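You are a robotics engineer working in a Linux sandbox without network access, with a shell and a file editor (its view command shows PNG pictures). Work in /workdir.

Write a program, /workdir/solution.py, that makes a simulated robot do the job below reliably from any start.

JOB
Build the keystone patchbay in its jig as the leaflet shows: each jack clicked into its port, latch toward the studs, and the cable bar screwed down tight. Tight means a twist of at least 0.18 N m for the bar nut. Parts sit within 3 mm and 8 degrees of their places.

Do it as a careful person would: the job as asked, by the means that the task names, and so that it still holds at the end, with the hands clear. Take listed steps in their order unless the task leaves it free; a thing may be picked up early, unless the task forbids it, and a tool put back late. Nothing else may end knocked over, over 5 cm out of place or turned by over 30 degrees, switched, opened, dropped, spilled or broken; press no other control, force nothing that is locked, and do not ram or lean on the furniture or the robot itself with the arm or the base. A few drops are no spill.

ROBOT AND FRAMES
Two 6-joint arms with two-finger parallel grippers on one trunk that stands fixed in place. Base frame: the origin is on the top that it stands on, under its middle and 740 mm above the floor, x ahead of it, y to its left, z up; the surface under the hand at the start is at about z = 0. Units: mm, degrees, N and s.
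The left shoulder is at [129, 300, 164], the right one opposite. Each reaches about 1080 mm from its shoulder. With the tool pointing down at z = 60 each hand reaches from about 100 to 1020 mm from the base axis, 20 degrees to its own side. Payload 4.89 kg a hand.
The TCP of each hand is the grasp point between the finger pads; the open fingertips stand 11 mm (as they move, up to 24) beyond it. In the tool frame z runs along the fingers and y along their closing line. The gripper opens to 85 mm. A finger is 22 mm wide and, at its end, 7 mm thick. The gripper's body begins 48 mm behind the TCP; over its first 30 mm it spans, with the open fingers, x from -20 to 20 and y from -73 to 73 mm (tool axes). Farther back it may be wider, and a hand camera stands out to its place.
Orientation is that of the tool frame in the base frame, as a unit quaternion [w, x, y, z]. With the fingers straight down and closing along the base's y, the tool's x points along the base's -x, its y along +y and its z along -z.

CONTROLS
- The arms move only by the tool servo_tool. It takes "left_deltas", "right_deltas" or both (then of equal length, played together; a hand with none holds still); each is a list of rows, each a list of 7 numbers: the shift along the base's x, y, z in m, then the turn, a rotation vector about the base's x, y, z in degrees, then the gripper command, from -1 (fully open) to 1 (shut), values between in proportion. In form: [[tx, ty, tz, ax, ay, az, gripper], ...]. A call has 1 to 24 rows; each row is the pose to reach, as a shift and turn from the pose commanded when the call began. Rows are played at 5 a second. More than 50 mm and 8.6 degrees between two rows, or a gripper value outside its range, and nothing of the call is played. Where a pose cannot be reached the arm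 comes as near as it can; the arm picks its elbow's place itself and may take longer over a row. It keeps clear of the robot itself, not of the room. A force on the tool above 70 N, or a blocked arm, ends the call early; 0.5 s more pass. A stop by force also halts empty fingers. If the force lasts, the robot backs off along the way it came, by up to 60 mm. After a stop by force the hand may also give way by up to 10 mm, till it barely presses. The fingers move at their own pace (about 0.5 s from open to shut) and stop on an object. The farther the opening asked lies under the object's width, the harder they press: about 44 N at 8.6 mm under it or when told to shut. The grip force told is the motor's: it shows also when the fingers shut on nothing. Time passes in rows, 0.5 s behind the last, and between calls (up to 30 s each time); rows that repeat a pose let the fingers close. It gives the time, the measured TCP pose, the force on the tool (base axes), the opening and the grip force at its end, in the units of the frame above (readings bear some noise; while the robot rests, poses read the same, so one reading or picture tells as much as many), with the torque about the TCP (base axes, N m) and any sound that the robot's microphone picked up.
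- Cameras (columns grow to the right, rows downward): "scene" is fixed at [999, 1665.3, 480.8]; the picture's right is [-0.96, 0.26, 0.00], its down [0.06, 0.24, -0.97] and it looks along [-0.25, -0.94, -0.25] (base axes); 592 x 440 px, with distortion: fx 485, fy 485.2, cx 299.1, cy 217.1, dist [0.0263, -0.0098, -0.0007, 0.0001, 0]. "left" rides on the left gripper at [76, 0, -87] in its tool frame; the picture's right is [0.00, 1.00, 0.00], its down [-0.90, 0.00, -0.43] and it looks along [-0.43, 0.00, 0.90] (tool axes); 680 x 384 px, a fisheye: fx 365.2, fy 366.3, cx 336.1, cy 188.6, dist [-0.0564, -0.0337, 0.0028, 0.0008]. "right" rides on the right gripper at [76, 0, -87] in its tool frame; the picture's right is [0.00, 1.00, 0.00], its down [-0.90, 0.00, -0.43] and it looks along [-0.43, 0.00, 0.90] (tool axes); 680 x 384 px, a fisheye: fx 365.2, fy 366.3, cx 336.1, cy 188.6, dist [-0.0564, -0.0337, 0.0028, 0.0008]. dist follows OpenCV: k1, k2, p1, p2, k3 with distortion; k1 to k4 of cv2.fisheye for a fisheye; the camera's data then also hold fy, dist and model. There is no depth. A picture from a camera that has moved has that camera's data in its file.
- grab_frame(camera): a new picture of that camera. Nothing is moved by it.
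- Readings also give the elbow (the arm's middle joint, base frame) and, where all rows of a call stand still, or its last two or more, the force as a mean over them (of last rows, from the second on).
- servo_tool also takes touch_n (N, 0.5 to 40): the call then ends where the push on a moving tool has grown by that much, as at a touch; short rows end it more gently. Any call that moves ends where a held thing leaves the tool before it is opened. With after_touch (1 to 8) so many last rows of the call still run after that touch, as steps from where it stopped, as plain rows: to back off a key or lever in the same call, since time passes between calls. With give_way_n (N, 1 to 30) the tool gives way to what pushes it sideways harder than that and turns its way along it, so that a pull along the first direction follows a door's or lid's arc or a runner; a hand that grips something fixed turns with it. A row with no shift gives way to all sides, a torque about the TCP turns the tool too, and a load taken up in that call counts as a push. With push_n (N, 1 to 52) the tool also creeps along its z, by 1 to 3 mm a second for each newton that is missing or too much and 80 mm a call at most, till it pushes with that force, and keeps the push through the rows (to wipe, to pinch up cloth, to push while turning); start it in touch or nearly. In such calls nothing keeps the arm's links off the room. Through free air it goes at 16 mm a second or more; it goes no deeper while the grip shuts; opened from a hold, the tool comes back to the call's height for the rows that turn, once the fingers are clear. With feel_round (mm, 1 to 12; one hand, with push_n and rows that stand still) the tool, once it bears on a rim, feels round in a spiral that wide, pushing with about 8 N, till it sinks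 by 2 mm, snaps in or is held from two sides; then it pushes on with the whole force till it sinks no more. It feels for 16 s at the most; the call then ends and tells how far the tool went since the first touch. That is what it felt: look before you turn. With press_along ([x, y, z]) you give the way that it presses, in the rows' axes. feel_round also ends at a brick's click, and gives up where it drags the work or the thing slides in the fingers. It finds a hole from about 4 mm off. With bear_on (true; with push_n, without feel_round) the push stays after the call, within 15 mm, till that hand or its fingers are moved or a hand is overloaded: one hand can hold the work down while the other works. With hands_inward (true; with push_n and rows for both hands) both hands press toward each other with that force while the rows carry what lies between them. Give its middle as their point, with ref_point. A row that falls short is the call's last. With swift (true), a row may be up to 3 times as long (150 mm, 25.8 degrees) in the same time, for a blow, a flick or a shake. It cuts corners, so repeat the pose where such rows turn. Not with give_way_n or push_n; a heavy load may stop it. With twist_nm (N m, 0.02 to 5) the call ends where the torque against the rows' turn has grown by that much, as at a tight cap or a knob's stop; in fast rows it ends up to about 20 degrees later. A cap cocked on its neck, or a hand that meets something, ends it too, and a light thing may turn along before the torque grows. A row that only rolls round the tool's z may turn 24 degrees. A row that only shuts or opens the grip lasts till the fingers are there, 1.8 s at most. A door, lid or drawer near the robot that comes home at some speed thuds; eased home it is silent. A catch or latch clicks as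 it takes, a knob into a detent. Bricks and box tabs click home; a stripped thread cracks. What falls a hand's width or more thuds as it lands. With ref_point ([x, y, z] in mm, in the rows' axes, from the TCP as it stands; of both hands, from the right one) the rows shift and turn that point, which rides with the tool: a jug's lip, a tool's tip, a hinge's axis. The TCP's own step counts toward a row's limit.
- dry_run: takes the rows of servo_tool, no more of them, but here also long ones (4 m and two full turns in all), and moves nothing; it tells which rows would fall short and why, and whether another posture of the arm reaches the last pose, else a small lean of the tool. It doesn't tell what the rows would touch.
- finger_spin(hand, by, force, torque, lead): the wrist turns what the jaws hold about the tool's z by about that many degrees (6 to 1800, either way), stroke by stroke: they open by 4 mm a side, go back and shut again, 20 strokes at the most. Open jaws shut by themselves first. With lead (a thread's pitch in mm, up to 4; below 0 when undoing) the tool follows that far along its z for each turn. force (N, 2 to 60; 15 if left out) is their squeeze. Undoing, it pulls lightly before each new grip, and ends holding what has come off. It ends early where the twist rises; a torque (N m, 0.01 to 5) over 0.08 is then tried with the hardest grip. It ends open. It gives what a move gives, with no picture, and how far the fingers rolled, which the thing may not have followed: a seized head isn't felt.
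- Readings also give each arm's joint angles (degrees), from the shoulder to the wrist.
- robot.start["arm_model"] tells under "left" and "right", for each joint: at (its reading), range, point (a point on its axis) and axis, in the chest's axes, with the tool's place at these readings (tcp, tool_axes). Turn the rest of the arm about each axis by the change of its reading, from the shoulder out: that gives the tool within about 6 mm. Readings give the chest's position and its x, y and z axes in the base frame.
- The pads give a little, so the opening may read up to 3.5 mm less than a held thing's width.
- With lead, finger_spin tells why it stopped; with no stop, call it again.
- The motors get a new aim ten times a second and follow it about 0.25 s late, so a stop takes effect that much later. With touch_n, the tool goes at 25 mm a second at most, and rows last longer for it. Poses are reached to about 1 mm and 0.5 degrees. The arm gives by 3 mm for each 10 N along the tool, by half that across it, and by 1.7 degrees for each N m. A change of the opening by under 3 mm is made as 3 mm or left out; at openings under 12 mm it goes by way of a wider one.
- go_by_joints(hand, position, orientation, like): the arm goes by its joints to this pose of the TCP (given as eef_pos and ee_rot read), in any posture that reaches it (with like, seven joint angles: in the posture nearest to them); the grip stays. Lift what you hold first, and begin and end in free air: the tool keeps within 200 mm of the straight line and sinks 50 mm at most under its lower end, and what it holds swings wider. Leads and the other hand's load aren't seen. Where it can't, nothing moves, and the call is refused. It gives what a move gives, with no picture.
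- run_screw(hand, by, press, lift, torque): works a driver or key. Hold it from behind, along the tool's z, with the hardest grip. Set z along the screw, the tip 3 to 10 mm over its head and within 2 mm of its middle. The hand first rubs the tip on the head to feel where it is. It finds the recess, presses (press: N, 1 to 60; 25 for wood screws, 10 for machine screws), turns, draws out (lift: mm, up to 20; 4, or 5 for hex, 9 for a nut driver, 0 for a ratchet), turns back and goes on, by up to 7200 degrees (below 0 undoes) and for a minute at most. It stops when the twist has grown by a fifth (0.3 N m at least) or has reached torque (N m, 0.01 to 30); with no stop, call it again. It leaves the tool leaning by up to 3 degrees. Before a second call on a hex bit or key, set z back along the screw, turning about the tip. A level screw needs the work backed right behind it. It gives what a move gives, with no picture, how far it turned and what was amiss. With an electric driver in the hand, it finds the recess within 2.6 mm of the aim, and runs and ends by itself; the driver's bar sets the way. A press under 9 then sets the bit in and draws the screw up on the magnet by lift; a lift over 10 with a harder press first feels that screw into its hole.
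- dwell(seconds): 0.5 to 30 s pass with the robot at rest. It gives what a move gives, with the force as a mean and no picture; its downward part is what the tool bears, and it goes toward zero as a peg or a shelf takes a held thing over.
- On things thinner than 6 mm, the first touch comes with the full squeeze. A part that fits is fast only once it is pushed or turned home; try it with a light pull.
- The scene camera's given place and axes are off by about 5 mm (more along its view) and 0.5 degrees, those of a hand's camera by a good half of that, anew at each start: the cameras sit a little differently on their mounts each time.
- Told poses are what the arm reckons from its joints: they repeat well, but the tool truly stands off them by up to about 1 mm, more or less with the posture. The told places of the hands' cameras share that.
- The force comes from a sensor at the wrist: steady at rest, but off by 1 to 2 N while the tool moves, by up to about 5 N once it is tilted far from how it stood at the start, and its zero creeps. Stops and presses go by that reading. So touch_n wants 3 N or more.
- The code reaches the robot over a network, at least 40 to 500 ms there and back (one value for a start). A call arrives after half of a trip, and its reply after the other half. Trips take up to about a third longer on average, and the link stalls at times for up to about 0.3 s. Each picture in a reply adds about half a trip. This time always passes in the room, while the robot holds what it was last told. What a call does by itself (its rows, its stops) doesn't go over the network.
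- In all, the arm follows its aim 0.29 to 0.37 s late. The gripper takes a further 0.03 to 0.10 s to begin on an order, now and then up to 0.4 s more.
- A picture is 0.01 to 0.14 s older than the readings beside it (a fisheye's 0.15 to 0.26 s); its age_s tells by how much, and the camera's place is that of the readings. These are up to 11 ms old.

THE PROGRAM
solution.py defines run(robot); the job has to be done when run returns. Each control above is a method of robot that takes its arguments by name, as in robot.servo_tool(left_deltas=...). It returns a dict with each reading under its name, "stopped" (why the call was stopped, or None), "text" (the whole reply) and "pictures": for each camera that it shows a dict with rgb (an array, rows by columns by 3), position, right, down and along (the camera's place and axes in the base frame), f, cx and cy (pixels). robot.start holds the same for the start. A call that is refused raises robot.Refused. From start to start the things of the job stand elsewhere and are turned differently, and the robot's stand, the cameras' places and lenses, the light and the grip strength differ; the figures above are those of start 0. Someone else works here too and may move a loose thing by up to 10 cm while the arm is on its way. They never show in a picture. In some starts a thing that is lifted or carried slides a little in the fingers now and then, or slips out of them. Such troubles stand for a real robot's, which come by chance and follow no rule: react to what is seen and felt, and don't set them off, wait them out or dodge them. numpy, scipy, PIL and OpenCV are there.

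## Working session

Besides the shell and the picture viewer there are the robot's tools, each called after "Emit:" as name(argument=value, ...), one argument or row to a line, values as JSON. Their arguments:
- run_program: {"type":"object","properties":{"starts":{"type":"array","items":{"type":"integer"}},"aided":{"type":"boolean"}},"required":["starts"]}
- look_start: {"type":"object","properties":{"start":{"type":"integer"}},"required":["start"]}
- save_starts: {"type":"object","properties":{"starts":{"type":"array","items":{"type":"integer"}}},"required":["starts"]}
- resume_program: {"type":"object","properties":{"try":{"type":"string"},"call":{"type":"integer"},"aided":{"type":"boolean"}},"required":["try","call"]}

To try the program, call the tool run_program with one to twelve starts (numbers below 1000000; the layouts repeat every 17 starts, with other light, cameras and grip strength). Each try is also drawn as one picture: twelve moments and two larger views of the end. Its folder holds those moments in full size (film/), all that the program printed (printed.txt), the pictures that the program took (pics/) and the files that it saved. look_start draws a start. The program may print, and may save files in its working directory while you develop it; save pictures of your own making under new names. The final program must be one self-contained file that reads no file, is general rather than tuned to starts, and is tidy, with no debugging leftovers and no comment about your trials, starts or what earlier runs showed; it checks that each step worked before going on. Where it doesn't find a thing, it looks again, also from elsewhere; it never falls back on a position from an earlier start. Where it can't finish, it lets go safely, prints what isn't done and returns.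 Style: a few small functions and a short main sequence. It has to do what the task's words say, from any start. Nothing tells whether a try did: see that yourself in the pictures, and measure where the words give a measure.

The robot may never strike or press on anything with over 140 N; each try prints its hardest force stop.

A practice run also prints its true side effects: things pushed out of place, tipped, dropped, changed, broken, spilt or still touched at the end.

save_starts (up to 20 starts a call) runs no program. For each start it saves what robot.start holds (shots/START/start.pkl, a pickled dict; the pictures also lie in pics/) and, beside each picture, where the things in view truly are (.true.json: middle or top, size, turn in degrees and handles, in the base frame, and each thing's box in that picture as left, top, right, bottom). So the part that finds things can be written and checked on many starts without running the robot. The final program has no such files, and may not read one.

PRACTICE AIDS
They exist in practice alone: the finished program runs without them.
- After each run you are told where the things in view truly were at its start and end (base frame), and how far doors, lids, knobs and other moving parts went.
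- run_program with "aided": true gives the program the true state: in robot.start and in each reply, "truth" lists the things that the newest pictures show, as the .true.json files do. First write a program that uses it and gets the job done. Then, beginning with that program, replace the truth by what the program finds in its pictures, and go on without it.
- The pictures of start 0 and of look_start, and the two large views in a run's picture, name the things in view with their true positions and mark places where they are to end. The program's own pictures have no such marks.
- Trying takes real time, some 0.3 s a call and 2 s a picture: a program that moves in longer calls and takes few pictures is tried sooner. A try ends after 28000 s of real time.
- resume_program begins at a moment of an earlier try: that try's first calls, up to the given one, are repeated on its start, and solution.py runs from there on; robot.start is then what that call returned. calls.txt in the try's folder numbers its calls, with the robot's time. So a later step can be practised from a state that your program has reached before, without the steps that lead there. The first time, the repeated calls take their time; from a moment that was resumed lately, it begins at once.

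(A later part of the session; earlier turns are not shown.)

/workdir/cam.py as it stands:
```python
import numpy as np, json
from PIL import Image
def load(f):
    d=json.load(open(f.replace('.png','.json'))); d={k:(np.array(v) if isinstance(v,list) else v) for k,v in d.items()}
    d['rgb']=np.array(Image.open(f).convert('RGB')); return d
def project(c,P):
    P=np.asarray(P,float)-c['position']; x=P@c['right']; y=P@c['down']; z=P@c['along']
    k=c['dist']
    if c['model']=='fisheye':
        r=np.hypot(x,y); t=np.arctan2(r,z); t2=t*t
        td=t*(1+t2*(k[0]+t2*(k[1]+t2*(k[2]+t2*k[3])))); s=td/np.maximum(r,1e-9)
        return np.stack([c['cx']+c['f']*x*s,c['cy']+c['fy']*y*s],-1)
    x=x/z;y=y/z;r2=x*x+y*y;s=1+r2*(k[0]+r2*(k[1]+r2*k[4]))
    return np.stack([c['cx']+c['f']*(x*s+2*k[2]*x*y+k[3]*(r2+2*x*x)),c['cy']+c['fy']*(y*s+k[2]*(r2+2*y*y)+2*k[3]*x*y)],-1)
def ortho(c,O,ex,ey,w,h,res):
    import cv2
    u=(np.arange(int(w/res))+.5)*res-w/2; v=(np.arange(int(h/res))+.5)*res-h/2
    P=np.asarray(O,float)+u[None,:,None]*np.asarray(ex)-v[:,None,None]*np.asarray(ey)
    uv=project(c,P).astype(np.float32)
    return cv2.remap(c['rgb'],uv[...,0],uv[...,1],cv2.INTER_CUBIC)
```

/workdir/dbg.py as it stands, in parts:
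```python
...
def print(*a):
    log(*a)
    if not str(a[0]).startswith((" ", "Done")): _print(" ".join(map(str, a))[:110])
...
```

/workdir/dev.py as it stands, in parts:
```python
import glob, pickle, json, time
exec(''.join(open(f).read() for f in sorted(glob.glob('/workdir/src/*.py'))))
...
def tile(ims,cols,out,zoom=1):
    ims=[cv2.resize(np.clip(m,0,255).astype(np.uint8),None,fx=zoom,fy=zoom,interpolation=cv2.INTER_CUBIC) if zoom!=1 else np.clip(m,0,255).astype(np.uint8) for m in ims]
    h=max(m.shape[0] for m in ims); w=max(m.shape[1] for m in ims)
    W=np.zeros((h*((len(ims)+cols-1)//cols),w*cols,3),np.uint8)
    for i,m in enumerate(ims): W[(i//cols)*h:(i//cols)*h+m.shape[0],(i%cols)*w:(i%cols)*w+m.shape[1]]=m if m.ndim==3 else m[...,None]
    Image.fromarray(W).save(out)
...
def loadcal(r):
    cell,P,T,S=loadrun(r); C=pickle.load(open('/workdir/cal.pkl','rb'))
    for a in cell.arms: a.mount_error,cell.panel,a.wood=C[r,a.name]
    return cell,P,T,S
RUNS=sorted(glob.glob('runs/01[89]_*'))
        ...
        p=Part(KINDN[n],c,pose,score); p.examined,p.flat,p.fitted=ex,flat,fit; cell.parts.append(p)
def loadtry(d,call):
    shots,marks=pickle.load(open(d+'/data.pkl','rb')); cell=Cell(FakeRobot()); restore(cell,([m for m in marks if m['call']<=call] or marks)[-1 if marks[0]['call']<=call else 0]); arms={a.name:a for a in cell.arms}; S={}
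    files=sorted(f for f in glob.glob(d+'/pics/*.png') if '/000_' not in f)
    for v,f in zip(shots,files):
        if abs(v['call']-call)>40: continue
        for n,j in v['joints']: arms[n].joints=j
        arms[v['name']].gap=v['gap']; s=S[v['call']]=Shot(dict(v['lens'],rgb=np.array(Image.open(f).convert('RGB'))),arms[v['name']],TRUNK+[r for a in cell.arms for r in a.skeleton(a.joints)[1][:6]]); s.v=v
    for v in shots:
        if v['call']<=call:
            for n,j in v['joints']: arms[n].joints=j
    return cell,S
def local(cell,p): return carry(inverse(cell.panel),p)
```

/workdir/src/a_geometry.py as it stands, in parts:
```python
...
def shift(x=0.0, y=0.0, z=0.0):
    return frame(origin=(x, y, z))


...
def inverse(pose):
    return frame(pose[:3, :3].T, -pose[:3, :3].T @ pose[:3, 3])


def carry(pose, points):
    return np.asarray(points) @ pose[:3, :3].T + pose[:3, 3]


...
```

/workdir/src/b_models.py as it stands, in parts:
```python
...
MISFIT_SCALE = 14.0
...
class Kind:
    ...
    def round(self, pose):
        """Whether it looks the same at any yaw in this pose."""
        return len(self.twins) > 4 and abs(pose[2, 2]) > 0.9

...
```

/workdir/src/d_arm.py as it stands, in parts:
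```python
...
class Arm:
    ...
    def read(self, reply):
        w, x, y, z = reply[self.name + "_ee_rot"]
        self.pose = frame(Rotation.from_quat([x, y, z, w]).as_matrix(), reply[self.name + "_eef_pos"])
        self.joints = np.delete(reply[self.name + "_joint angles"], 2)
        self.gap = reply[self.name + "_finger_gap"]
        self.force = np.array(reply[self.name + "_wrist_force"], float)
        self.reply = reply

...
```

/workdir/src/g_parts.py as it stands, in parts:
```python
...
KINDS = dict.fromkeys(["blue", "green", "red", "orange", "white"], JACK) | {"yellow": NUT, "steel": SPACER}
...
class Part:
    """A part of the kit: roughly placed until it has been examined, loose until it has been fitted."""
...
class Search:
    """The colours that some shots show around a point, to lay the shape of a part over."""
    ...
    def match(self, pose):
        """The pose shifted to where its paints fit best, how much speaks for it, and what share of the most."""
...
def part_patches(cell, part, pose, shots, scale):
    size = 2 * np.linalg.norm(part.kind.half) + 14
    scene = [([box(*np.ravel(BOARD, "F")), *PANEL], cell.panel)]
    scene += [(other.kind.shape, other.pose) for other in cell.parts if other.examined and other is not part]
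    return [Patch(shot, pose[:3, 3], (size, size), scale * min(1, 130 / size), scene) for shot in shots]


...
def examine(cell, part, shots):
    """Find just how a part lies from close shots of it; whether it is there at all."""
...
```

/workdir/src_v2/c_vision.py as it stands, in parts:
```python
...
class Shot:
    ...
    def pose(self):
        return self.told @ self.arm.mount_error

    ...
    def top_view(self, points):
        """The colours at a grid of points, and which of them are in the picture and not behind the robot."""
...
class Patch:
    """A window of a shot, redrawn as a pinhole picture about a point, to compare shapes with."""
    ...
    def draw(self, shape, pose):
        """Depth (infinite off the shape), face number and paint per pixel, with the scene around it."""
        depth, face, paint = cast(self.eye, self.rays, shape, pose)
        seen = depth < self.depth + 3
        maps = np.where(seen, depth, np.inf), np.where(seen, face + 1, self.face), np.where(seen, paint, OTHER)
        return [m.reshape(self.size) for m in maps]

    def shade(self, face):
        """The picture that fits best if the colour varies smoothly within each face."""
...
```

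Emit:
resume_program(
  try="027_start20",
  call=528,
  aided=true,
)

```text
start 20: the program ran to its end; ended at 2110 s after 548 calls; force stops 0; side effects: net white b was pushed out of place; net white a was pushed out of place; picture: runs/029_start20/film.png
truly, at the start (base frame, mm): spacer tube middle [465.0, 566.0, 25.0], turned 30.0 degrees; spacer tube middle [404.0, 479.0, 25.0], turned -138.0 degrees; cable bar middle [390.0, 284.0, 23.0], turned -135.0 degrees; panel jack middle [603.0, 521.0, 17.0], turned -36.0 degrees; panel jack middle [298.0, 59.0, 17.0], turned -128.0 degrees; panel jack middle [222.0, 427.0, 17.0], turned 61.0 degrees; panel jack middle [165.0, 56.0, 17.0], turned -143.0 degrees; panel jack middle [427.0, 369.0, 17.0], turned -4.0 degrees; panel jack middle [553.0, 358.0, 17.0], turned 32.0 degrees; panel jack middle [294.0, 259.0, 17.0], turned 19.0 degrees; panel jack middle [198.0, 232.0, 17.0], turned -128.0 degrees; bar nut middle [472.0, 310.0, 16.0], turned 44.0 degrees; patchbay leaflet middle [552.0, 130.0, 133.0], turned -134.0 degrees; keystone panel middle [298.0, 376.0, 35.0], turned -135.0 degrees; patchbay kit board middle [348.0, 327.0, 10.0], turned -135.0 degrees; blue network lead middle [567.0, 749.0, 3.0]
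truly, at the end (base frame, mm): spacer tube middle [356.0, 428.0, 34.0], turned -156.0 degrees; spacer tube middle [344.0, 296.0, 14.0], turned 83.0 degrees; cable bar middle [368.0, 269.0, 23.0], turned -132.0 degrees; panel jack middle [328.0, 422.0, 24.0], turned -135.0 degrees; panel jack middle [310.0, 406.0, 25.0], turned -134.0 degrees; panel jack middle [294.0, 388.0, 24.0], turned -135.0 degrees; panel jack middle [210.0, 302.0, 25.0], turned -135.0 degrees; panel jack middle [260.0, 354.0, 25.0], turned -134.0 degrees; panel jack middle [244.0, 337.0, 24.0], turned -134.0 degrees; panel jack middle [227.0, 320.0, 25.0], turned -135.0 degrees; panel jack middle [277.0, 371.0, 25.0], turned -134.0 degrees; bar nut middle [446.0, 297.0, 16.0], turned 45.0 degrees; bar nut middle [0.0, 121.0, 8.0], turned -140.0 degrees
Trouble with the spacer on stud 1: INJECTED.
Trouble with the spacer on stud 1: INJECTED.
solution.py:966: RuntimeWarning: invalid value encountered in power
  scores[wanted] = np.maximum(scores[wanted], 0.74 * scores["grey"] ** 0.6)
Trouble with the spacer on stud 2: the right arm did not get through: it fell short.
Trouble with the spacer on stud 2: the right arm did not get through: it fell short.
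Trouble with the spacer on stud 2: the steel spacer is not in the fingers as it should be.
Trouble with the spacer on stud 2: the right arm did not get through: stopped in row 2 (right hand): the arm w
Trouble with the spacer on stud 2: the fingers met something on their way to the steel spacer.
Trouble with the spacer on stud 2: INJECTED.
Trouble with the spacer on stud 2: the steel spacer is not in the fingers as it should be.
Trouble with the spacer on stud 2: the steel spacer is not in the fingers as it should be.
Trouble with the spacer on stud 2: the steel spacer is not in the fingers as it should be.
Trouble with the spacer on stud 2: no hand can get hold of the steel spacer.
sim 2110.4 real 1377 calls 1076
```

```bash
cd /workdir; cut -c1-230 runs/029_start20/log.txt | sed 's/; the commanded.*//' | head -120
```

```text
 528      0  LOCATE the spacer on stud 1
 535   1039  examine steel True [-148.5    1.6   24.9] flat | spacer tube true-est [-0.4 -0.7 -0.1] tilt 0 est 0
 535   1039  MOVE steel left [-148.5    1.6   24.9] -> seat lean 0 0 width 14.1 
 543   1060  seen_at [-0.7 -0.3  0.  -0.  -0.   0. ] | spacer tube true-est [ 0.4 -0.4 -0.1] tilt 0 est 180
 545   1065    servo_ {'touch_n': 6} z 49.4 F [0.9, 0.2, 0.9] Tz -0.02 gap 30.4 
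 547   1067  held gap 13.3 | spacer tube true-est [ 0.  -0.3 -0.3] tilt 0 est 180
 547   1067  seen_at [-0.8 -0.5  0.  -0.   0.  -0. ] | spacer tube true-est [ 0.8  0.2 -0.1] tilt 0 est 180
 551   1073    servo_ {} z 130.3 F [0.2, -0.4, -0.1] Tz 0.01 gap 60.5  heard: thud
 553   1075  held gap 0.0 | spacer tube true-est [-13.5 -14.  -96.1] tilt 90 est 140
 555   1078  Trouble with the spacer on stud 1: INJECTED.
 555   1078  LOCATE the spacer on stud 1
 561   1086  examine steel True [-55.1  60.9  15. ] flat | spacer tube true-est [ 0.   0.2 -0.1] tilt 90 est 90
 561   1086  MOVE steel left [-55.1  60.9  15. ] -> [-90.   72.   25.1] lean 30 60 width 14.1 
 565   1095  seen_at [-0.5 -0.2  0.  -0.   0.  -1.4] | spacer tube true-est [ 0.5  0.4 -0.1] tilt 90 est 90
 567   1100    servo_ {'touch_n': 6} z 35.4 F [0.7, -0.4, 0.4] Tz 0.05 gap 30.0 
 574   1108  held gap 0.0 | keystone panel true-est [-33.1 -12.1 -59. ] tilt 0 est 90
 576   1112  Trouble with the spacer on stud 1: INJECTED.
 576   1112  LOCATE the spacer on stud 1
 582   1119  examine steel False [-31.2  15.6  23.3] flat | panel jack true-est [-10.1  15.9   0.6] tilt 0 est 90
 588   1127  spotted [('white', 0, 130, 0.0), ('yellow', 390, -30, 0.96), ('yellow', -78, 169, 0.9), ('steel', -253, -18, 0.9), ('white', -5, 95, 0.75), ('steel', -121, 26, 0.61), ('steel', 123, -28, 0.59), ('steel', 127, 30, 0.58
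 594   1137  examine steel True [-252.   -18.    24.8] flat | spacer tube true-est [ 0.1 -0.6 -0.1] tilt 0 est 0
 600   1146  examine steel False [-108.1   28.8   33.2] LEANING | panel jack true-est [-39.9   5.1  -9.3] tilt 1 est 0
 600   1146  MOVE steel left [-252.   -18.    24.8] -> [-172.    15.    25.1] lean 0 0 width 14.1 CRAMPED
 604   1165  seen_at [-0.4 -0.1  0.  -0.   0.   0. ] | spacer tube true-est [ 0.5 -0.5 -0.1] tilt 0 est 180
 606   1170    servo_ {'touch_n': 6} z 45.5 F [0.1, 0.3, 1.0] Tz -0.02 gap 22.0 
 612   1178    servo_ {'touch_n': 4} z 45.5 F [0.2, -0.2, 1.4] Tz -0.01 gap 13.3 touch
 614   1182  LOCATE the spacer on stud 1
 620   1188  examine steel True [-171.8   15.4   24.9] flat | spacer tube true-est [ 0.3 -0.4 -0.1] tilt 0 est 0
 620   1188  MOVE steel left [-171.8   15.4   24.9] -> seat lean 0 0 width 14.1 
 625   1199  seen_at [ 0.5  0.6  0.   0.  -0.  -0. ] | spacer tube true-est [-0.2 -1.  -0.1] tilt 0 est 180
 627   1204    servo_ {'touch_n': 6} z 48.7 F [1.2, 0.0, 0.5] Tz 0.0 gap 30.0 
 629   1205  held gap 13.3 | spacer tube true-est [-0.1 -1.3  0.4] tilt 0 est 180
 629   1205  seen_at [ 0.3 -0.2 -0.   0.  -0.  -0. ] | spacer tube true-est [-0.5 -1.2 -0.1] tilt 0 est 180
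 634   1215  held gap 13.3 | spacer tube true-est [0.6 0.  0.2] tilt 0 est 180
 634   1215  seen_at [ 0.4  0.   0.  -0.  -0.   0. ] | spacer tube true-est [0.3 0.  0.2] tilt 0 est 180
 634   1215  panel [ 0.6 -0.8  0.   0.  -0.   0.5]
 637   1220    servo_ {'touch_n': 7} z 102.7 F [0.3, 0.1, 0.6] Tz -0.03 gap 13.3 touch
 638   1222    servo_ {'push_n': 10, 'feel_round': 3} z 95.2 F [-0.4, 0.1, -0.9] Tz -0.03 gap 13.3 stopped in row 6 (left hand): it sank and bears again, or is held from two sides
 639   1226    servo_ {'touch_n': 10} z 57.6 F [-5.2, 0.5, 6.8] Tz -0.01 gap 13.3 
 642   1230  panel [ 0.2 -0.6  0.   0.  -0.   0.4]
 642   1230     seated [ 0.4 -0.4 -0.4  0.   0.   0. ] 0.43
 642   1230  Done: the spacer on stud 1.
 642   1230  LOCATE the spacer on stud 2
 649   1240  examine steel False [105.1 -26.9  57.2] LEANING | panel jack true-est [ 31.5  -3.  -32.1] tilt 2 est 0
 649   1240  examine steel False [127.2  30.2  25.2] LEANING | panel jack true-est [ 6.9 53.  -0.1] tilt 2 est 0
 655   1252  spotted [('white', 0, 130, 0.0), ('yellow', 390, -30, 0.96), ('white', -4, 94, 0.71), ('yellow', -73, 162, 0.67), ('white', 121, -105, 0.6), ('steel', 127, 27, 0.55)]
 661   1261  examine steel False [120.4   6.5  33.4] LEANING | panel jack true-est [18.9 31.4 -8.3] tilt 2 est 0
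 688   1306  spotted [('white', 0, 130, 0.0), ('yellow', 392, -28, 0.93), ('yellow', -77, 168, 0.91), ('white', -4, 96, 0.77), ('steel', 123, -98, 0.58), ('steel', 124, -27, 0.56), ('white', -478, -73, 0.55), ('steel', 127, 30, 0.
 694   1322  examine steel False [104.3 -26.7  57.2] LEANING | panel jack true-est [ 30.9  -3.5 -32.1] tilt 2 est 0
 694   1322  examine steel False [126.6  30.1  25.2] LEANING | panel jack true-est [ 6.6 52.4 -0.1] tilt 2 est 0
 704   1350  examine steel True [164.9 -96.7  25.3] flat | panel jack true-est [123.2 -10.4  -0.1] tilt 2 est 0
 704   1350  MOVE steel right [164.9 -96.7  25.3] -> [172.   15.   25.1] lean 30 30 width 14.1 
 708   1358  seen_at [-0.7  1.5 -0.   0.   0.   0. ] | panel jack true-est [123.9 -11.9  -0.1] tilt 2 est 0
 709   1359  Trouble with the spacer on stud 2: the right arm did not get through: it fell short.
 709   1359  LOCATE the spacer on stud 2
 718   1372  examine steel False [ 187.  -101.1   17.3] flat | panel jack true-est [141.9   2.1   7.9] tilt 2 est 0
 724   1384  spotted [('white', 0, 130, 0.0), ('yellow', 392, -28, 0.93), ('yellow', -77, 168, 0.91), ('white', -4, 96, 0.77), ('white', -478, -73, 0.55), ('steel', -475, -112, 0.53), ('steel', -120, -29, 0.53), ('steel', -122, 30
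 730   1393  examine steel False [128.2 -27.   25.2] LEANING | panel jack true-est [48.  13.1 -0.1] tilt 2 est 0
 730   1393  examine steel False [127.1  28.5  25.2] LEANING | panel jack true-est [ 8.1 51.7 -0.1] tilt 2 est 0
 737   1407  examine steel True [ 151.2 -104.7   25.3] flat | panel jack true-est [119.1 -25.8  -0.1] tilt 2 est 0
 737   1407  MOVE steel right [ 151.2 -104.7   25.3] -> [172.   15.   25.1] lean 45 45 width 14.1 
 741   1419  seen_at [-2.6 -1.4  0.  -0.   0.   0. ] | panel jack true-est [121.7 -24.3  -0.1] tilt 2 est 0
 742   1421  Trouble with the spacer on stud 2: the right arm did not get through: it fell short.
 742   1421  LOCATE the spacer on stud 2
 750   1432  examine steel False [ 154.  -105.5   25.3] flat | panel jack true-est [121.7 -24.3  -0.1] tilt 2 est 0
 756   1442  spotted [('white', 0, 130, 0.0), ('yellow', 392, -28, 0.93), ('yellow', -77, 168, 0.91), ('white', -4, 96, 0.77), ('white', -478, -73, 0.55), ('steel', -475, -112, 0.53), ('steel', -278, 51, 0.45), ('steel', 128, 29, 
 762   1451  examine steel False [128.4  28.8  25.2] LEANING | panel jack true-est [ 8.8 52.8 -0.1] tilt 2 est 0
 772   1474  examine steel False [-277.5   51.    24.8] LEANING | spacer tube true-est [-145.7  -93.7    8.9] tilt 0 est 0
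 778   1482  examine white False [-478.5  -73.1   15.1] LEANING | blue network lead true-est [-19.6 -16.4 -12.7] tilt None est 0
 778   1482  examine steel False [-475.  -112.4   16.5] LEANING | blue network lead true-est [ 10.5 -41.8 -14.1] tilt None est 0
 806   1530  spotted [('white', 0, 130, 0.0), ('yellow', 392, -28, 0.93), ('yellow', -78, 168, 0.91), ('white', -5, 96, 0.77), ('steel', -124, -26, 0.58), ('steel', 124, -98, 0.56), ('steel', 124, -27, 0.56), ('steel', 126, 30, 0.
 812   1545  examine steel False [124.3 -26.9  27.9] LEANING | panel jack true-est [45.1 10.5 -2.7] tilt 2 est 0
 812   1545  examine steel False [125.6  30.4  25.2] LEANING | panel jack true-est [ 5.6 52.  -0.1] tilt 2 est 0
 823   1575  examine steel True [164.5 -98.5  17.3] flat | panel jack true-est [124.1 -12.    7.9] tilt 2 est 0
 823   1575  MOVE steel left [164.5 -98.5  17.3] -> [172.   15.   25.1] lean 60 60 width 14.1 
 831   1601  seen_at [ 0.8 -1.6  0.   0.   0.  -0. ] | panel jack true-est [123.4 -10.4   7.9] tilt 2 est 180
 833   1606    servo_ {'touch_n': 6} z 31.7 F [1.6, -0.5, 3.0] Tz 0.16 gap 30.4 
 836   1610  Trouble with the spacer on stud 2: the steel spacer is not in the fingers as it should be.
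 836   1610  LOCATE the spacer on stud 2
 846   1633  examine steel True [ 159.6 -104.5   17.3] flat | panel jack true-est [124.9 -19.7   7.9] tilt 2 est 0
 846   1633  MOVE steel right [ 159.6 -104.5   17.3] -> [172.   15.   25.1] lean 45 45 width 14.1 
 848   1648    servo_ {} z 90.9 F [0.0, 0.3, -0.2] Tz -0.02 gap 30.0 stopped in row 2 (right hand): the arm was blocked (arm near the robot's body)
 848   1648  Trouble with the spacer on stud 2: the right arm did not get through: stopped in row 2 (right hand): the arm was blocked (arm near the robot's body)
 848   1648  LOCATE the spacer on stud 2
 856   1665  examine steel False [ 159.6 -104.5   17.3] flat | panel jack true-est [124.9 -19.7   7.9] tilt 2 est 0
 863   1679  spotted [('white', 0, 130, 0.0), ('yellow', -78, 168, 0.91), ('white', -5, 96, 0.77), ('steel', -539, -27, 0.49), ('steel', -476, -113, 0.49), ('steel', -291, 52, 0.47), ('yellow', 390, -31, 0.83), ('steel', 128, 28, 
 869   1688  examine steel False [128.3  28.2  25.2] LEANING | panel jack true-est [ 9.1 52.3 -0.1] tilt 2 est 0
 875   1695  examine steel False [-122.4   28.7   26.1] LEANING | spacer tube true-est [-20.   -0.1   7.7] tilt 0 est 0
 885   1718  examine steel False [-290.7   51.6   24.8] LEANING | white network lead true-est [ 74.5 155.4 -22.1] tilt None est 0
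 891   1726  examine steel False [-475.9 -113.    16.5] LEANING | blue network lead true-est [ 10.3 -42.9 -14.1] tilt None est 0
 897   1734  examine steel True [-565.6  -27.5    6.4] flat | white network plug true-est [-1.6 -2.5 -1.1] tilt 90 est 90
 897   1734  MOVE steel left [-565.6  -27.5    6.4] -> [ -0.  -66.   25.1] lean 30 60 width 14.1 
 902   1746  seen_at [-0.9 -1.6 -0.  -0.   0.   0.1] | white network plug true-est [-0.7 -0.9 -1.1] tilt 90 est 90
 904   1751    servo_ {'touch_n': 6} z 31.0 F [-0.2, -0.5, 1.3] Tz -0.01 gap 30.4 touch
 906   1754  Trouble with the spacer on stud 2: the fingers met something on their way to the steel spacer.
 906   1754  LOCATE the spacer on stud 2
 912   1764  examine steel True [-553.3  -26.9    6.4] flat | white network plug true-est [ 6.7  6.6 -1.1] tilt 90 est 90
 912   1764  MOVE steel left [-553.3  -26.9    6.4] -> [ -0.  -66.   25.1] lean 30 60 width 14.1 
 916   1772  seen_at [-1.5 -1.   0.   0.  -0.  -3.1] | white network plug true-est [ 8.2  7.6 -1.1] tilt 90 est 90
 918   1776    servo_ {'touch_n': 6} z 27.5 F [0.5, -1.0, 0.0] Tz 0.08 gap 30.0 
 925   1789  held gap 0.0 | keystone panel true-est [ 20.   21.6 -57. ] tilt 0 est 80
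 927   1792  Trouble with the spacer on stud 2: INJECTED.
 927   1792  LOCATE the spacer on stud 2
 933   1801  examine steel True [26.7 24.6 57.1] flat | keystone panel true-est [-18.4  25.2 -22.1] tilt 0 est 0
 933   1801  MOVE steel right [26.7 24.6 57.1] -> seat lean 0 0 width 14.1 
 941   1826  seen_at [ 1.9 -0.7  0.   0.   0.  -0. ] | keystone panel true-est [-20.2  25.9 -22.1] tilt 0 est 180
 943   1830    servo_ {'touch_n': 6} z 81.6 F [0.2, 0.5, 0.0] Tz 0.0 gap 30.4 
 946   1835  Trouble with the spacer on stud 2: the steel spacer is not in the fingers as it should be.
 946   1835  LOCATE the spacer on stud 2
 952   1841  examine steel True [11.8 46.4 15.1] flat | white network plug true-est [ 0.7 -8.   1.9] tilt 90 est 90
 952   1841  MOVE steel right [11.8 46.4 15.1] -> [90.  72.  15.1] lean 0 0 width 14.1 CRAMPED
 957   1874  seen_at [-0.1 -0.   0.   0.   0.  -0.6] | white network plug true-est [ 0.8 -7.9  1.9] tilt 90 est 90
 959   1878    servo_ {'touch_n': 6} z 42.1 F [0.5, 0.6, 0.5] Tz 0.0 gap 22.4 
 966   1896    servo_ {'touch_n': 4} z 49.8 F [0.0, 0.6, 1.0] Tz 0.01 gap 12.0 touch
 968   1899  LOCATE the spacer on stud 2
 974   1906  examine steel True [87.5 67.  23.7] LEANING | white network plug true-est [ 1.8 -0.9 -3.6] tilt 112 est 82
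 974   1906  MOVE steel right [87.5 67.  23.7] -> [180.   72.   25.1] lean 26 60 width 14.1 
 978   1913  seen_at [ 0.2  1.4 -0.   0.  -0.   0. ] | white network plug true-est [ 1.6 -2.3 -3.6] tilt 112 est 82
 980   1918    servo_ {'touch_n': 6} z 48.7 F [-1.3, 0.0, 1.7] Tz 0.09 gap 30.4 
 983   1923  Trouble with the spacer on stud 2: the steel spacer is not in the fingers as it should be.
```

```bash
cd /workdir; cut -c1-200 runs/029_start20/log.txt | sed 's/; the commanded.*//' | tail -n +121 | grep -v "examine.*False\|LOCATE" | head -30; cat > r6.py <<'E'
from dev import *
shots,marks=pickle.load(open('runs/029_start20/data.pkl','rb')); P=marks[0]['panel']; last={}
for v in shots:
    for t in v['truth'] or []:
        if t['name'] in ('keystone panel','spacer tube','cable bar') and 'centre' in t:
            c=tuple(carry(inverse(P),t['centre']).round().astype(int).tolist()); k=(t['name'],c[0]//4,c[1]//4)
            if k not in last: last[k]=1; print(v['call'],t['name'],c,t['tilt'])
E
python3 r6.py; ls runs/029_start20/pics | head -3; ls runs/029_start20/pics | wc -l
```

```text
 990   1933  examine steel True [91.3 71.9 15.2] flat | white network plug true-est [-1.9  1.3  4.9] tilt 112 est 90
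 990   1933  MOVE steel left [91.3 71.9 15.2] -> [135.   72.   25.1] lean 30 60 width 14.1 
 998   1955  seen_at [-1.  -0.3  0.   0.   0.   3. ] | white network plug true-est [-0.9  1.5  4.9] tilt 112 est 90
1000   1959    servo_ {'touch_n': 6} z 35.9 F [1.9, 0.3, 1.2] Tz 0.16 gap 30.4 
1007   1974    servo_ {'touch_n': 4} z 49.0 F [2.2, -0.4, 5.7] Tz 0.14 gap 14.0 touch
1021   1994  spotted [('white', 0, 130, 0.0), ('yellow', -78, 168, 0.91), ('yellow', 390, -31, 0.83), ('white', 150, 38, 0.91), ('white', 191, 67, 0.91), ('steel', 134, 132, 0.87), ('yellow', -82, -28
1027   2004  examine steel True [105.3 134.4  15.2] flat | cable bar true-est [48.9 62.4  7.9] tilt 0 est 90
1027   2004  examine steel True [116.  127.8  33.3] LEANING | cable bar true-est [ 61.2  65.2 -10.2] tilt 0 est 66
1027   2004  MOVE steel right [116.  127.8  33.3] -> [90.  72.  25.1] lean 36 30 width 14.1 
1035   2030  seen_at [-2.1 -2.  -0.   0.   0.  -0. ] | cable bar true-est [ 63.3  67.3 -10.2] tilt 0 est 114
1037   2034    servo_ {'touch_n': 6} z 52.9 F [-1.1, 0.1, 2.3] Tz 0.09 gap 30.0 
1040   2039  Trouble with the spacer on stud 2: the steel spacer is not in the fingers as it should be.
1046   2046  examine steel True [103.7 127.4  23.8] LEANING | cable bar true-est [52.7 56.4 -0.7] tilt 0 est 83
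1053   2059  examine white True [201.3  63.9  20.5] flat | white network plug true-est [ 4.7 -0.9 -6.3] tilt 90 est 90
1053   2059  examine white True [151.   32.7  20.5] flat | white network plug true-est [ 3.1 -7.5 -1.3] tilt 80 est 90
1053   2059  MOVE white right [151.   32.7  20.5] -> [172.   15.   20.3] lean 15 15 width 16.2 CRAMPED
1057   2071  seen_at [ 0.9 -1.4  0.   0.  -0.  -1.8] | white network plug true-est [ 2.2 -6.1 -1.3] tilt 80 est 90
1059   2076    servo_ {'touch_n': 6} z 37.6 F [0.7, 0.5, -0.7] Tz 0.02 gap 24.4 
1065   2084    servo_ {'touch_n': 4} z 38.7 F [0.5, 0.5, -0.1] Tz -0.01 gap 12.0 touch
1073   2094  examine steel True [ 99.1 130.6  15.2] flat | cable bar true-est [47.2 55.3  7.9] tilt 0 est 90
1073   2094  Trouble with the spacer on stud 2: no hand can get hold of the steel spacer.
531 spacer tube (-252, -18, 25) 0
531 spacer tube (-148, 2, 25) 0
531 cable bar (0, 130, 23) 0
531 keystone panel (1, 1, 35) 0
553 spacer tube (-55, 61, 15) 90
574 spacer tube (-4, 96, 15) 90
617 spacer tube (-172, 16, 25) 0
634 spacer tube (-108, 15, 94) 0
925 spacer tube (-86, 5, 34) 0
925 spacer tube (17, 89, 15) 90
925 cable bar (18, 123, 23) 0
925 keystone panel (22, -6, 35) 0
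971 spacer tube (-78, 4, 34) 0
971 spacer tube (25, 89, 14) 90
971 cable bar (27, 122, 23) 0
974 keystone panel (30, -8, 35) 0
1012 spacer tube (-77, 3, 34) 0
1012 cable bar (27, 125, 23) 0
1002_right.json
1002_right.png
1010_right.json
246
```

```bash
cd /workdir; cat > r7.py <<'E'
from dev import *
d='runs/029_start20'
shots,marks=pickle.load(open(d+'/data.pkl','rb')); P=marks[0]['panel']
print([(v['call'],*carry(inverse(P),t['centre'])[:2].round().astype(int).tolist()) for v in shots for t in v['truth'] or [] if t['name']=='keystone panel' and 800<v['call']<930])
ims=[]
for call,pt,n in ((561,(-55,61,15),2),(588,(-4,96,15),2),(704,(165,-97,25),2),(897,(-565,-27,6),2),(952,(12,46,15),2),(1073,(99,130,15),2)):
    cell,S=loadtry(d,call); ks=[k for k in sorted(S) if k<=call][-n:]
    for k in ks: ims.append(Patch(S[k],carry(P,pt),(110,110),3).rgb)
print([local(cell,a.shoulder) for a in cell.arms], local(cell,np.zeros(3)))
tile(ims,4,'v/a.png')
E
python3 r7.py; ls runs/029_start20/pics | sort -n | head -4
```

```text
[(806, 1, 1), (809, 1, 1), (812, 1, 1), (816, 1, 1), (823, 1, 1), (831, 1, 1), (839, 1, 1), (846, 1, 1), (852, 1, 1), (856, 1, 1), (860, 1, 1), (863, 1, 1), (866, 1, 1), (869, 1, 1), (872, 1, 1), (875, 1, 1), (925, 22, -6)]
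[array([730.69, 395.96, 164.88]), array([ 138.33, -199.62,  164.14])] [477.23  55.88   0.55]
578_right.json
578_right.png
582_right.json
582_right.png
```

```bash
cd /workdir; python3 - <<'E'
s=open('dev.py').read()
s=s.replace("""    files=sorted(f for f in glob.glob(d+'/pics/*.png') if '/000_' not in f)
    for v,f in zip(shots,files):
        if abs(v['call']-call)>40: continue
""","""    for v in shots:
        f=f"{d}/pics/{v['call']:03d}_{v['name']}.png"
        if abs(v['call']-call)>span or not os.path.exists(f): continue
""").replace("def loadtry(d,call):","def loadtry(d,call,span=40):").replace("import glob, pickle","import os, glob, pickle")
open('dev.py','w').write(s)
E
ls runs/027_start20/pics | grep png | sort -n | head -5 | tr '\n' ' '; sed -i 's/((561,(-55,61,15),2),(588,(-4,96,15),2),/((582,(-4,96,15),2),(655,(-4,96,15),2),/' r7.py; python3 r7.py | tail -1
```

```text
000_left.png 000_right.png 000_scene.png 008_left.png 013_left.png [array([730.69, 395.96, 164.88]), array([ 138.33, -199.62,  164.14])] [477.23  55.88   0.55]
```

View /workdir/v/a.png

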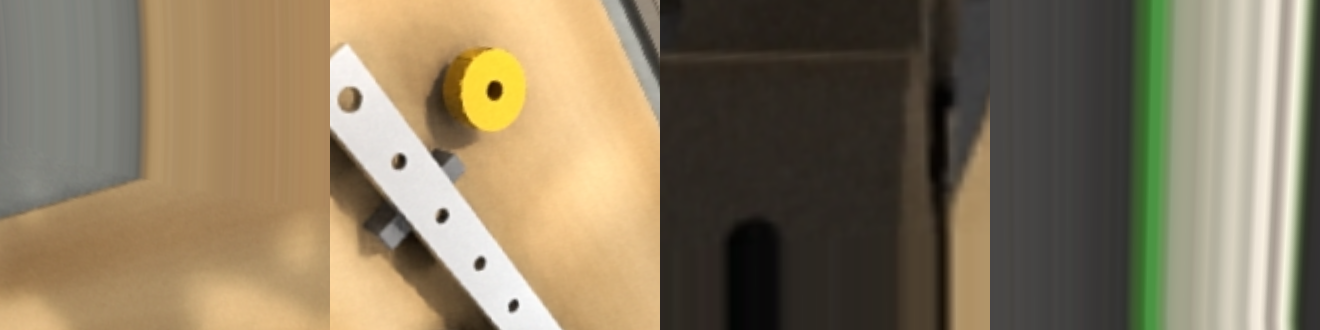

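```bash
cd /workdir; python3 - <<'E'
s=open('dev.py').read()
s=s.replace("""    for v in shots:
        f=f"{d}/pics/{v['call']:03d}_{v['name']}.png"
        if abs(v['call']-call)>span or not os.path.exists(f): continue
""","""    files=sorted((f for f in glob.glob(d+'/pics/*.png') if '/000_' not in f),key=lambda f:int(os.path.basename(f).split('_')[0]))
    for v,f in zip(shots[::-1],files[::-1]):
        assert v['name'] in f
        if abs(v['call']-call)>span: continue
""")
open('dev.py','w').write(s)
E
sed -i 's/((582,(-4,96,15),2),(655/((561,(-55,61,15),2),(655/' r7.py; python3 r7.py | tail -1
```

```text
[array([730.69, 395.96, 164.88]), array([ 138.33, -199.62,  164.14])] [477.23  55.88   0.55]
```

View /workdir/v/a.png

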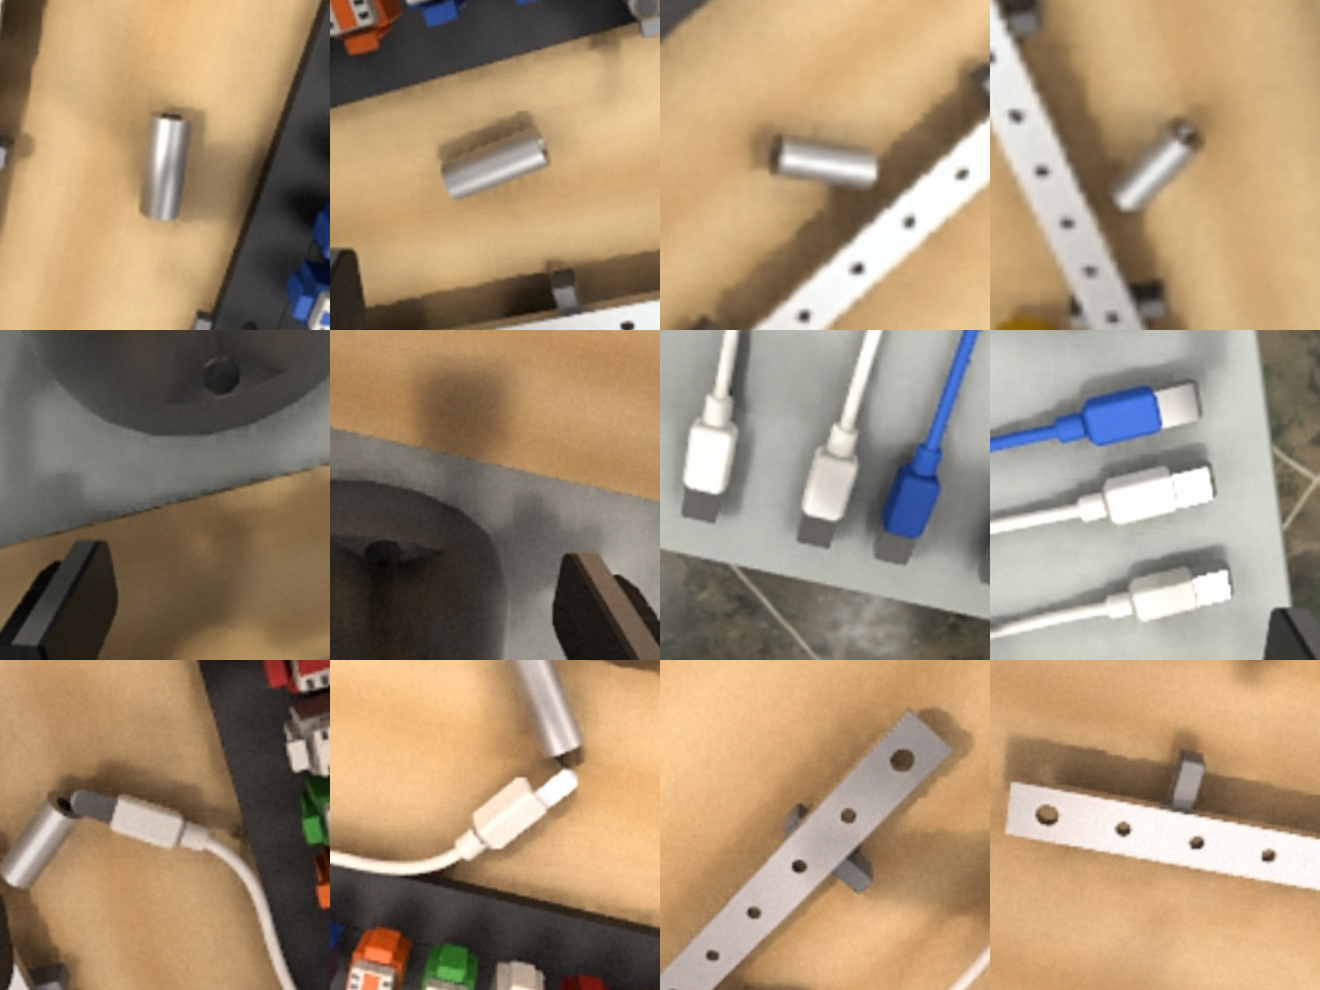

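```bash
cd /workdir; export OMP_NUM_THREADS=1; cat > g1.py <<'E'
from dev import *
def gains(cell,p,sh):
    out=[]
    for pa in part_patches(cell,p,p.pose,sh,2):
        d,face,paint=pa.draw(p.kind.shape,p.pose); cov=d<np.inf
        near=ndimage.binary_dilation(cov,iterations=6)&pa.inside
        def mis(face): return np.log1p(((pa.rgb-pa.shade(face))**2).sum(-1)/MISFIT_SCALE**2)[near].sum()/pa.scale**2
        a,b=mis(pa.face.reshape(pa.size)),mis(face); out.append((a,b,near.sum()/pa.scale**2))
    a,b,n=np.sum(out,0); return np.array([(a-b)/n,b/a,b/n,Search(cell,p,sh,2).match(p.pose)[2]])
if __name__=='__main__':
  R={**pickle.load(open('res0.pkl','rb')),**pickle.load(open('res1.pkl','rb'))}; G=collections.defaultdict(list)
  for r in RUNS:
    cell,P,T,S=loadcal(r)
    for (rr,i),v in R.items():
        if rr==r:
            p=Part(KINDS[v[0]],v[0],v[1],1); G[v[0]].append(gains(cell,p,[S[f'p{i}_{k}'] for k in (0,1)]))
  for c,g in G.items(): print(c,len(g),'min',np.min(g,0),'med',np.median(g,0),'max',np.max(g,0))
  d='runs/029_start20'
  for call,pt in ((561,(-55,61,15)),(655,(-4,96,15)),(704,(165,-97,25)),(737,(151,-104,25)),(823,(164,-98,17)),(897,(-565,-27,6)),(912,(-553,-27,6)),(649,(127,30,25)),(649,(105,-27,25)),(772,(-277,51,25)),(778,(-478,-73,15)),(778,(-475,-112,15)),(952,(12,46,15))):
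    cell,S=loadtry(d,call); sh=[S[k] for k in sorted(S) if k<=call][-2:]
    for col in ('steel','white'):
        p=Part(KINDS[col],col,shift(*carry(cell.panel,pt))); ok=examine(cell,p,sh); print(call,pt,col,ok,local(cell,p.pose[:3,3]),gains(cell,p,sh) if ok else '')
E
python3 g1.py
```

```text
yellow 25 min [0.66 0.21 0.22 0.67] med [0.82 0.27 0.31 1.04] max [1.04 0.4  0.52 1.06]
green 28 min [0.5  0.24 0.23 0.78] med [0.76 0.33 0.34 0.93] max [1.   0.42 0.55 0.98]
orange 28 min [0.63 0.26 0.25 0.71] med [0.81 0.33 0.39 0.88] max [0.9  0.47 0.57 1.04]
blue 26 min [0.61 0.23 0.28 0.76] med [0.97 0.3  0.4  0.88] max [1.11 0.4  0.58 0.97]
steel 28 min [0.82 0.12 0.17 0.73] med [1.   0.26 0.4  0.83] max [2.32 0.41 0.62 0.99]
red 14 min [0.73 0.24 0.27 0.78] med [0.88 0.31 0.41 0.88] max [1.02 0.42 0.53 1.  ]
white 14 min [0.68 0.3  0.41 0.49] med [0.89 0.35 0.48 0.93] max [1.07 0.44 0.75 1.07]
561 (-55, 61, 15) steel True [-55.06  60.19  15.01] [0.69 0.41 0.47 0.58]
561 (-55, 61, 15) white False [-55.  61.  15.] 
655 (-4, 96, 15) steel True [-4.17 94.73 15.07] [0.91 0.37 0.55 0.63]
655 (-4, 96, 15) white True [ -0.14 128.02  26.82] [0.51 0.68 1.07 0.92]
704 (165, -97, 25) steel True [163.33 -97.94  17.28] [0.04 0.82 0.19 0.41]
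704 (165, -97, 25) white False [165. -97.  25.] 
737 (151, -104, 25) steel True [ 147.29 -104.76   25.26] [0.05 0.81 0.21 0.39]
737 (151, -104, 25) white False [ 151. -104.   25.] 
823 (164, -98, 17) steel True [164.45 -97.43  17.28] [0.06 0.75 0.19 0.42]
823 (164, -98, 17) white False [164. -98.  17.] 
897 (-565, -27, 6) steel True [-565.51  -27.49    6.42] [0.7  0.54 0.82 0.46]
897 (-565, -27, 6) white False [-565.  -27.    6.] 
912 (-553, -27, 6) steel True [-553.09  -26.65    6.43] [0.33 0.73 0.9  0.53]
912 (-553, -27, 6) white False [-553.  -27.    6.] 
649 (127, 30, 25) steel False [127.  30.  25.] 
649 (127, 30, 25) white False [127.  30.  25.] 
649 (105, -27, 25) steel True [106.06 -19.5   57.22] [-0.01  1.01  0.61  0.38]
649 (105, -27, 25) white False [105. -27.  25.] 
772 (-277, 51, 25) steel False [-277.   51.   25.] 
772 (-277, 51, 25) white False [-277.   51.   25.] 
778 (-478, -73, 15) steel False [-478.  -73.   15.] 
778 (-478, -73, 15) white False [-478.  -73.   15.] 
778 (-475, -112, 15) steel False [-475. -112.   15.] 
778 (-475, -112, 15) white False [-475. -112.   15.] 
952 (12, 46, 15) steel True [11.88 46.33 15.09] [0.76 0.51 0.78 0.66]
952 (12, 46, 15) white False [12. 46. 15.] 
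```

```bash
cd /workdir; export OMP_NUM_THREADS=1; cat > g2.py <<'E'
from dev import *
D=collections.defaultdict(list)
for r in RUNS:
    P,T,_,_,out=pickle.load(open(r+'/data.pkl','rb')); seen=set()
    for t in T: D[t['name']].append(carry(inverse(P),t['centre']))
    for k,v in out.items():
        for t in v.get('truth') or []:
            if 'centre' in t and (t['name'],tuple(t['centre'])) not in seen: seen.add((t['name'],tuple(t['centre']))); D[t['name']].append(carry(inverse(P),t['centre']))
for r in glob.glob('runs/027*'):
    shots,marks=pickle.load(open(r+'/data.pkl','rb')); P=marks[0]['panel']; seen=set()
    for v in shots:
        for t in v['truth'] or []:
            if 'centre' in t and 'net' in t['name'] and (t['name'],tuple(t['centre'])) not in seen: seen.add((t['name'],tuple(t['centre']))); print(r[-2:],t['name'],carry(inverse(P),t['centre']).round(),t['size'])
for n,v in D.items(): print(n,len(v),np.min(v,0),np.max(v,0))
ims=[]
for r in RUNS[:14]:
    cell,P,T,S=loadcal(r); ks=[k for k in S if not k.startswith('p')]; acc=0;w=0
    for k in ks:
        g=np.stack(np.meshgrid(np.arange(-700,700,3.),np.arange(-260,360,3.)[::-1],[5]),-1)[:,:,0]; pts=carry(P,g); rgb,ins=S[k].top_view(pts)
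        wt=ins*(400/np.linalg.norm(pts-S[k].pose[:3,3],axis=-1))**10; acc=acc+rgb*wt[...,None]; w=w+wt
    im=acc/(w[...,None]+1e-9)
    for x in (-540,-450,450,540): im[:,int((x+700)/3)]=255,0,0
    ims.append(im)
tile(ims,3,'v/a.png')
E
python3 g2.py
```

```text
Traceback (most recent call last):
  File "/workdir/g2.py", line 13, in <module>
    if 'centre' in t and 'net' in t['name'] and (t['name'],tuple(t['centre'])) not in seen: seen.add((t['name'],tuple(t['centre']))); print(r[-2:],t['name'],carry(inverse(P),t['centre']).round(),t['size'])
                                                                                                                                                                                                   ~^^^^^^^^
KeyError: 'size'
```

View /workdir/v/a.png

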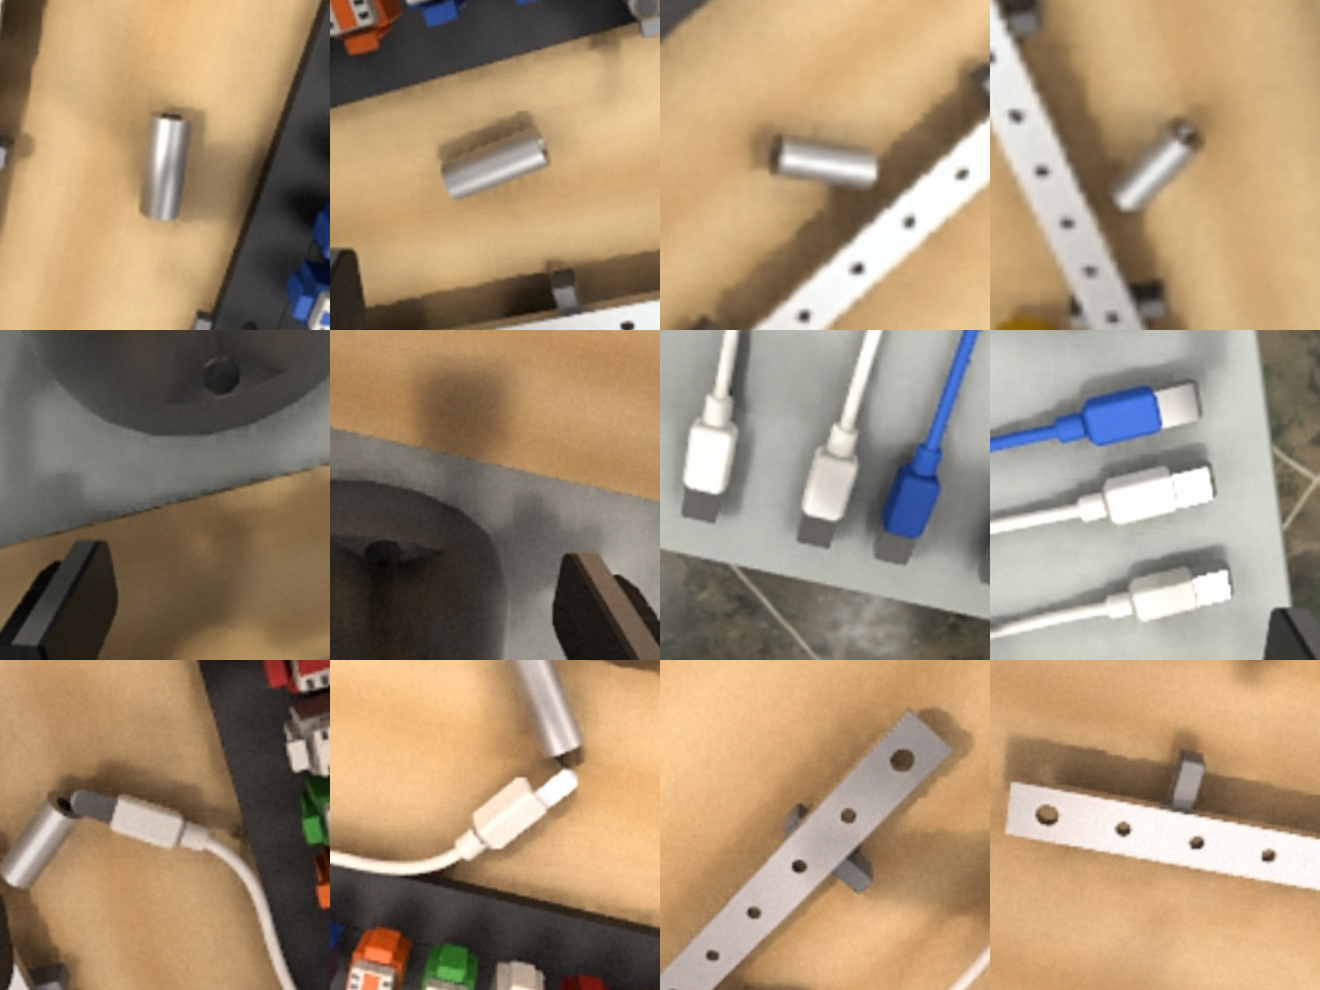

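```bash
cd /workdir; export OMP_NUM_THREADS=1; sed -i "s/,t\['size'\])/)/" g2.py; python3 g2.py
```

```text
20 white network lead [-453.   -6.    2.]
20 blue network lead [-453.  -75.    2.]
20 white network plug [-563.   13.    5.]
20 white network plug [-563.  -27.    5.]
22 white network lead [-454.   -5.    3.]
22 blue network lead [-454.  -73.    3.]
22 white network plug [-563.  -25.    6.]
22 white network plug [-563.   16.    6.]
21 white network lead [-454.   -3.    3.]
21 blue network lead [-453.  -71.    3.]
21 white network plug [-563.  -24.    6.]
23 white network lead [-454.   -3.    3.]
23 blue network lead [-455.  -72.    3.]
23 white network plug [-564.   17.    6.]
23 white network plug [-564.  -23.    6.]
bar nut 55 [-124.45  -92.74    8.  ] [391.03 209.2   17.  ]
panel jack 225 [-394.57  -89.91    9.  ] [386.79 228.99  18.  ]
spacer tube 56 [-415.78  -90.62   17.  ] [ 59.4  224.75  25.  ]
cable bar 14 [  0. 130.  23.] [  0. 130.  23.]
keystone panel 14 [-0.   -0.11 35.  ] [ 0.   -0.11 35.  ]
patchbay kit board 14 [-0.71 69.9  10.  ] [ 0.  70.6 10. ]
patchbay leaflet 14 [-33.23 349.2  133.  ] [ 28.28 369.   133.  ]
white network lead 14 [-453.96   -5.06    3.  ] [-453.26   -4.35    3.  ]
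blue network lead 14 [-453.96  -73.65    3.  ] [-453.26  -72.94    3.  ]
white network plug 28 [-563.56  -25.56    6.  ] [-562.86   15.45    6.  ]
blue t-shirt 5 [770.04 154.04  21.  ] [770.75 154.75  21.  ]
blue network plug 4 [-563.56  -53.14    6.  ] [-562.86  -52.43    6.  ]
```

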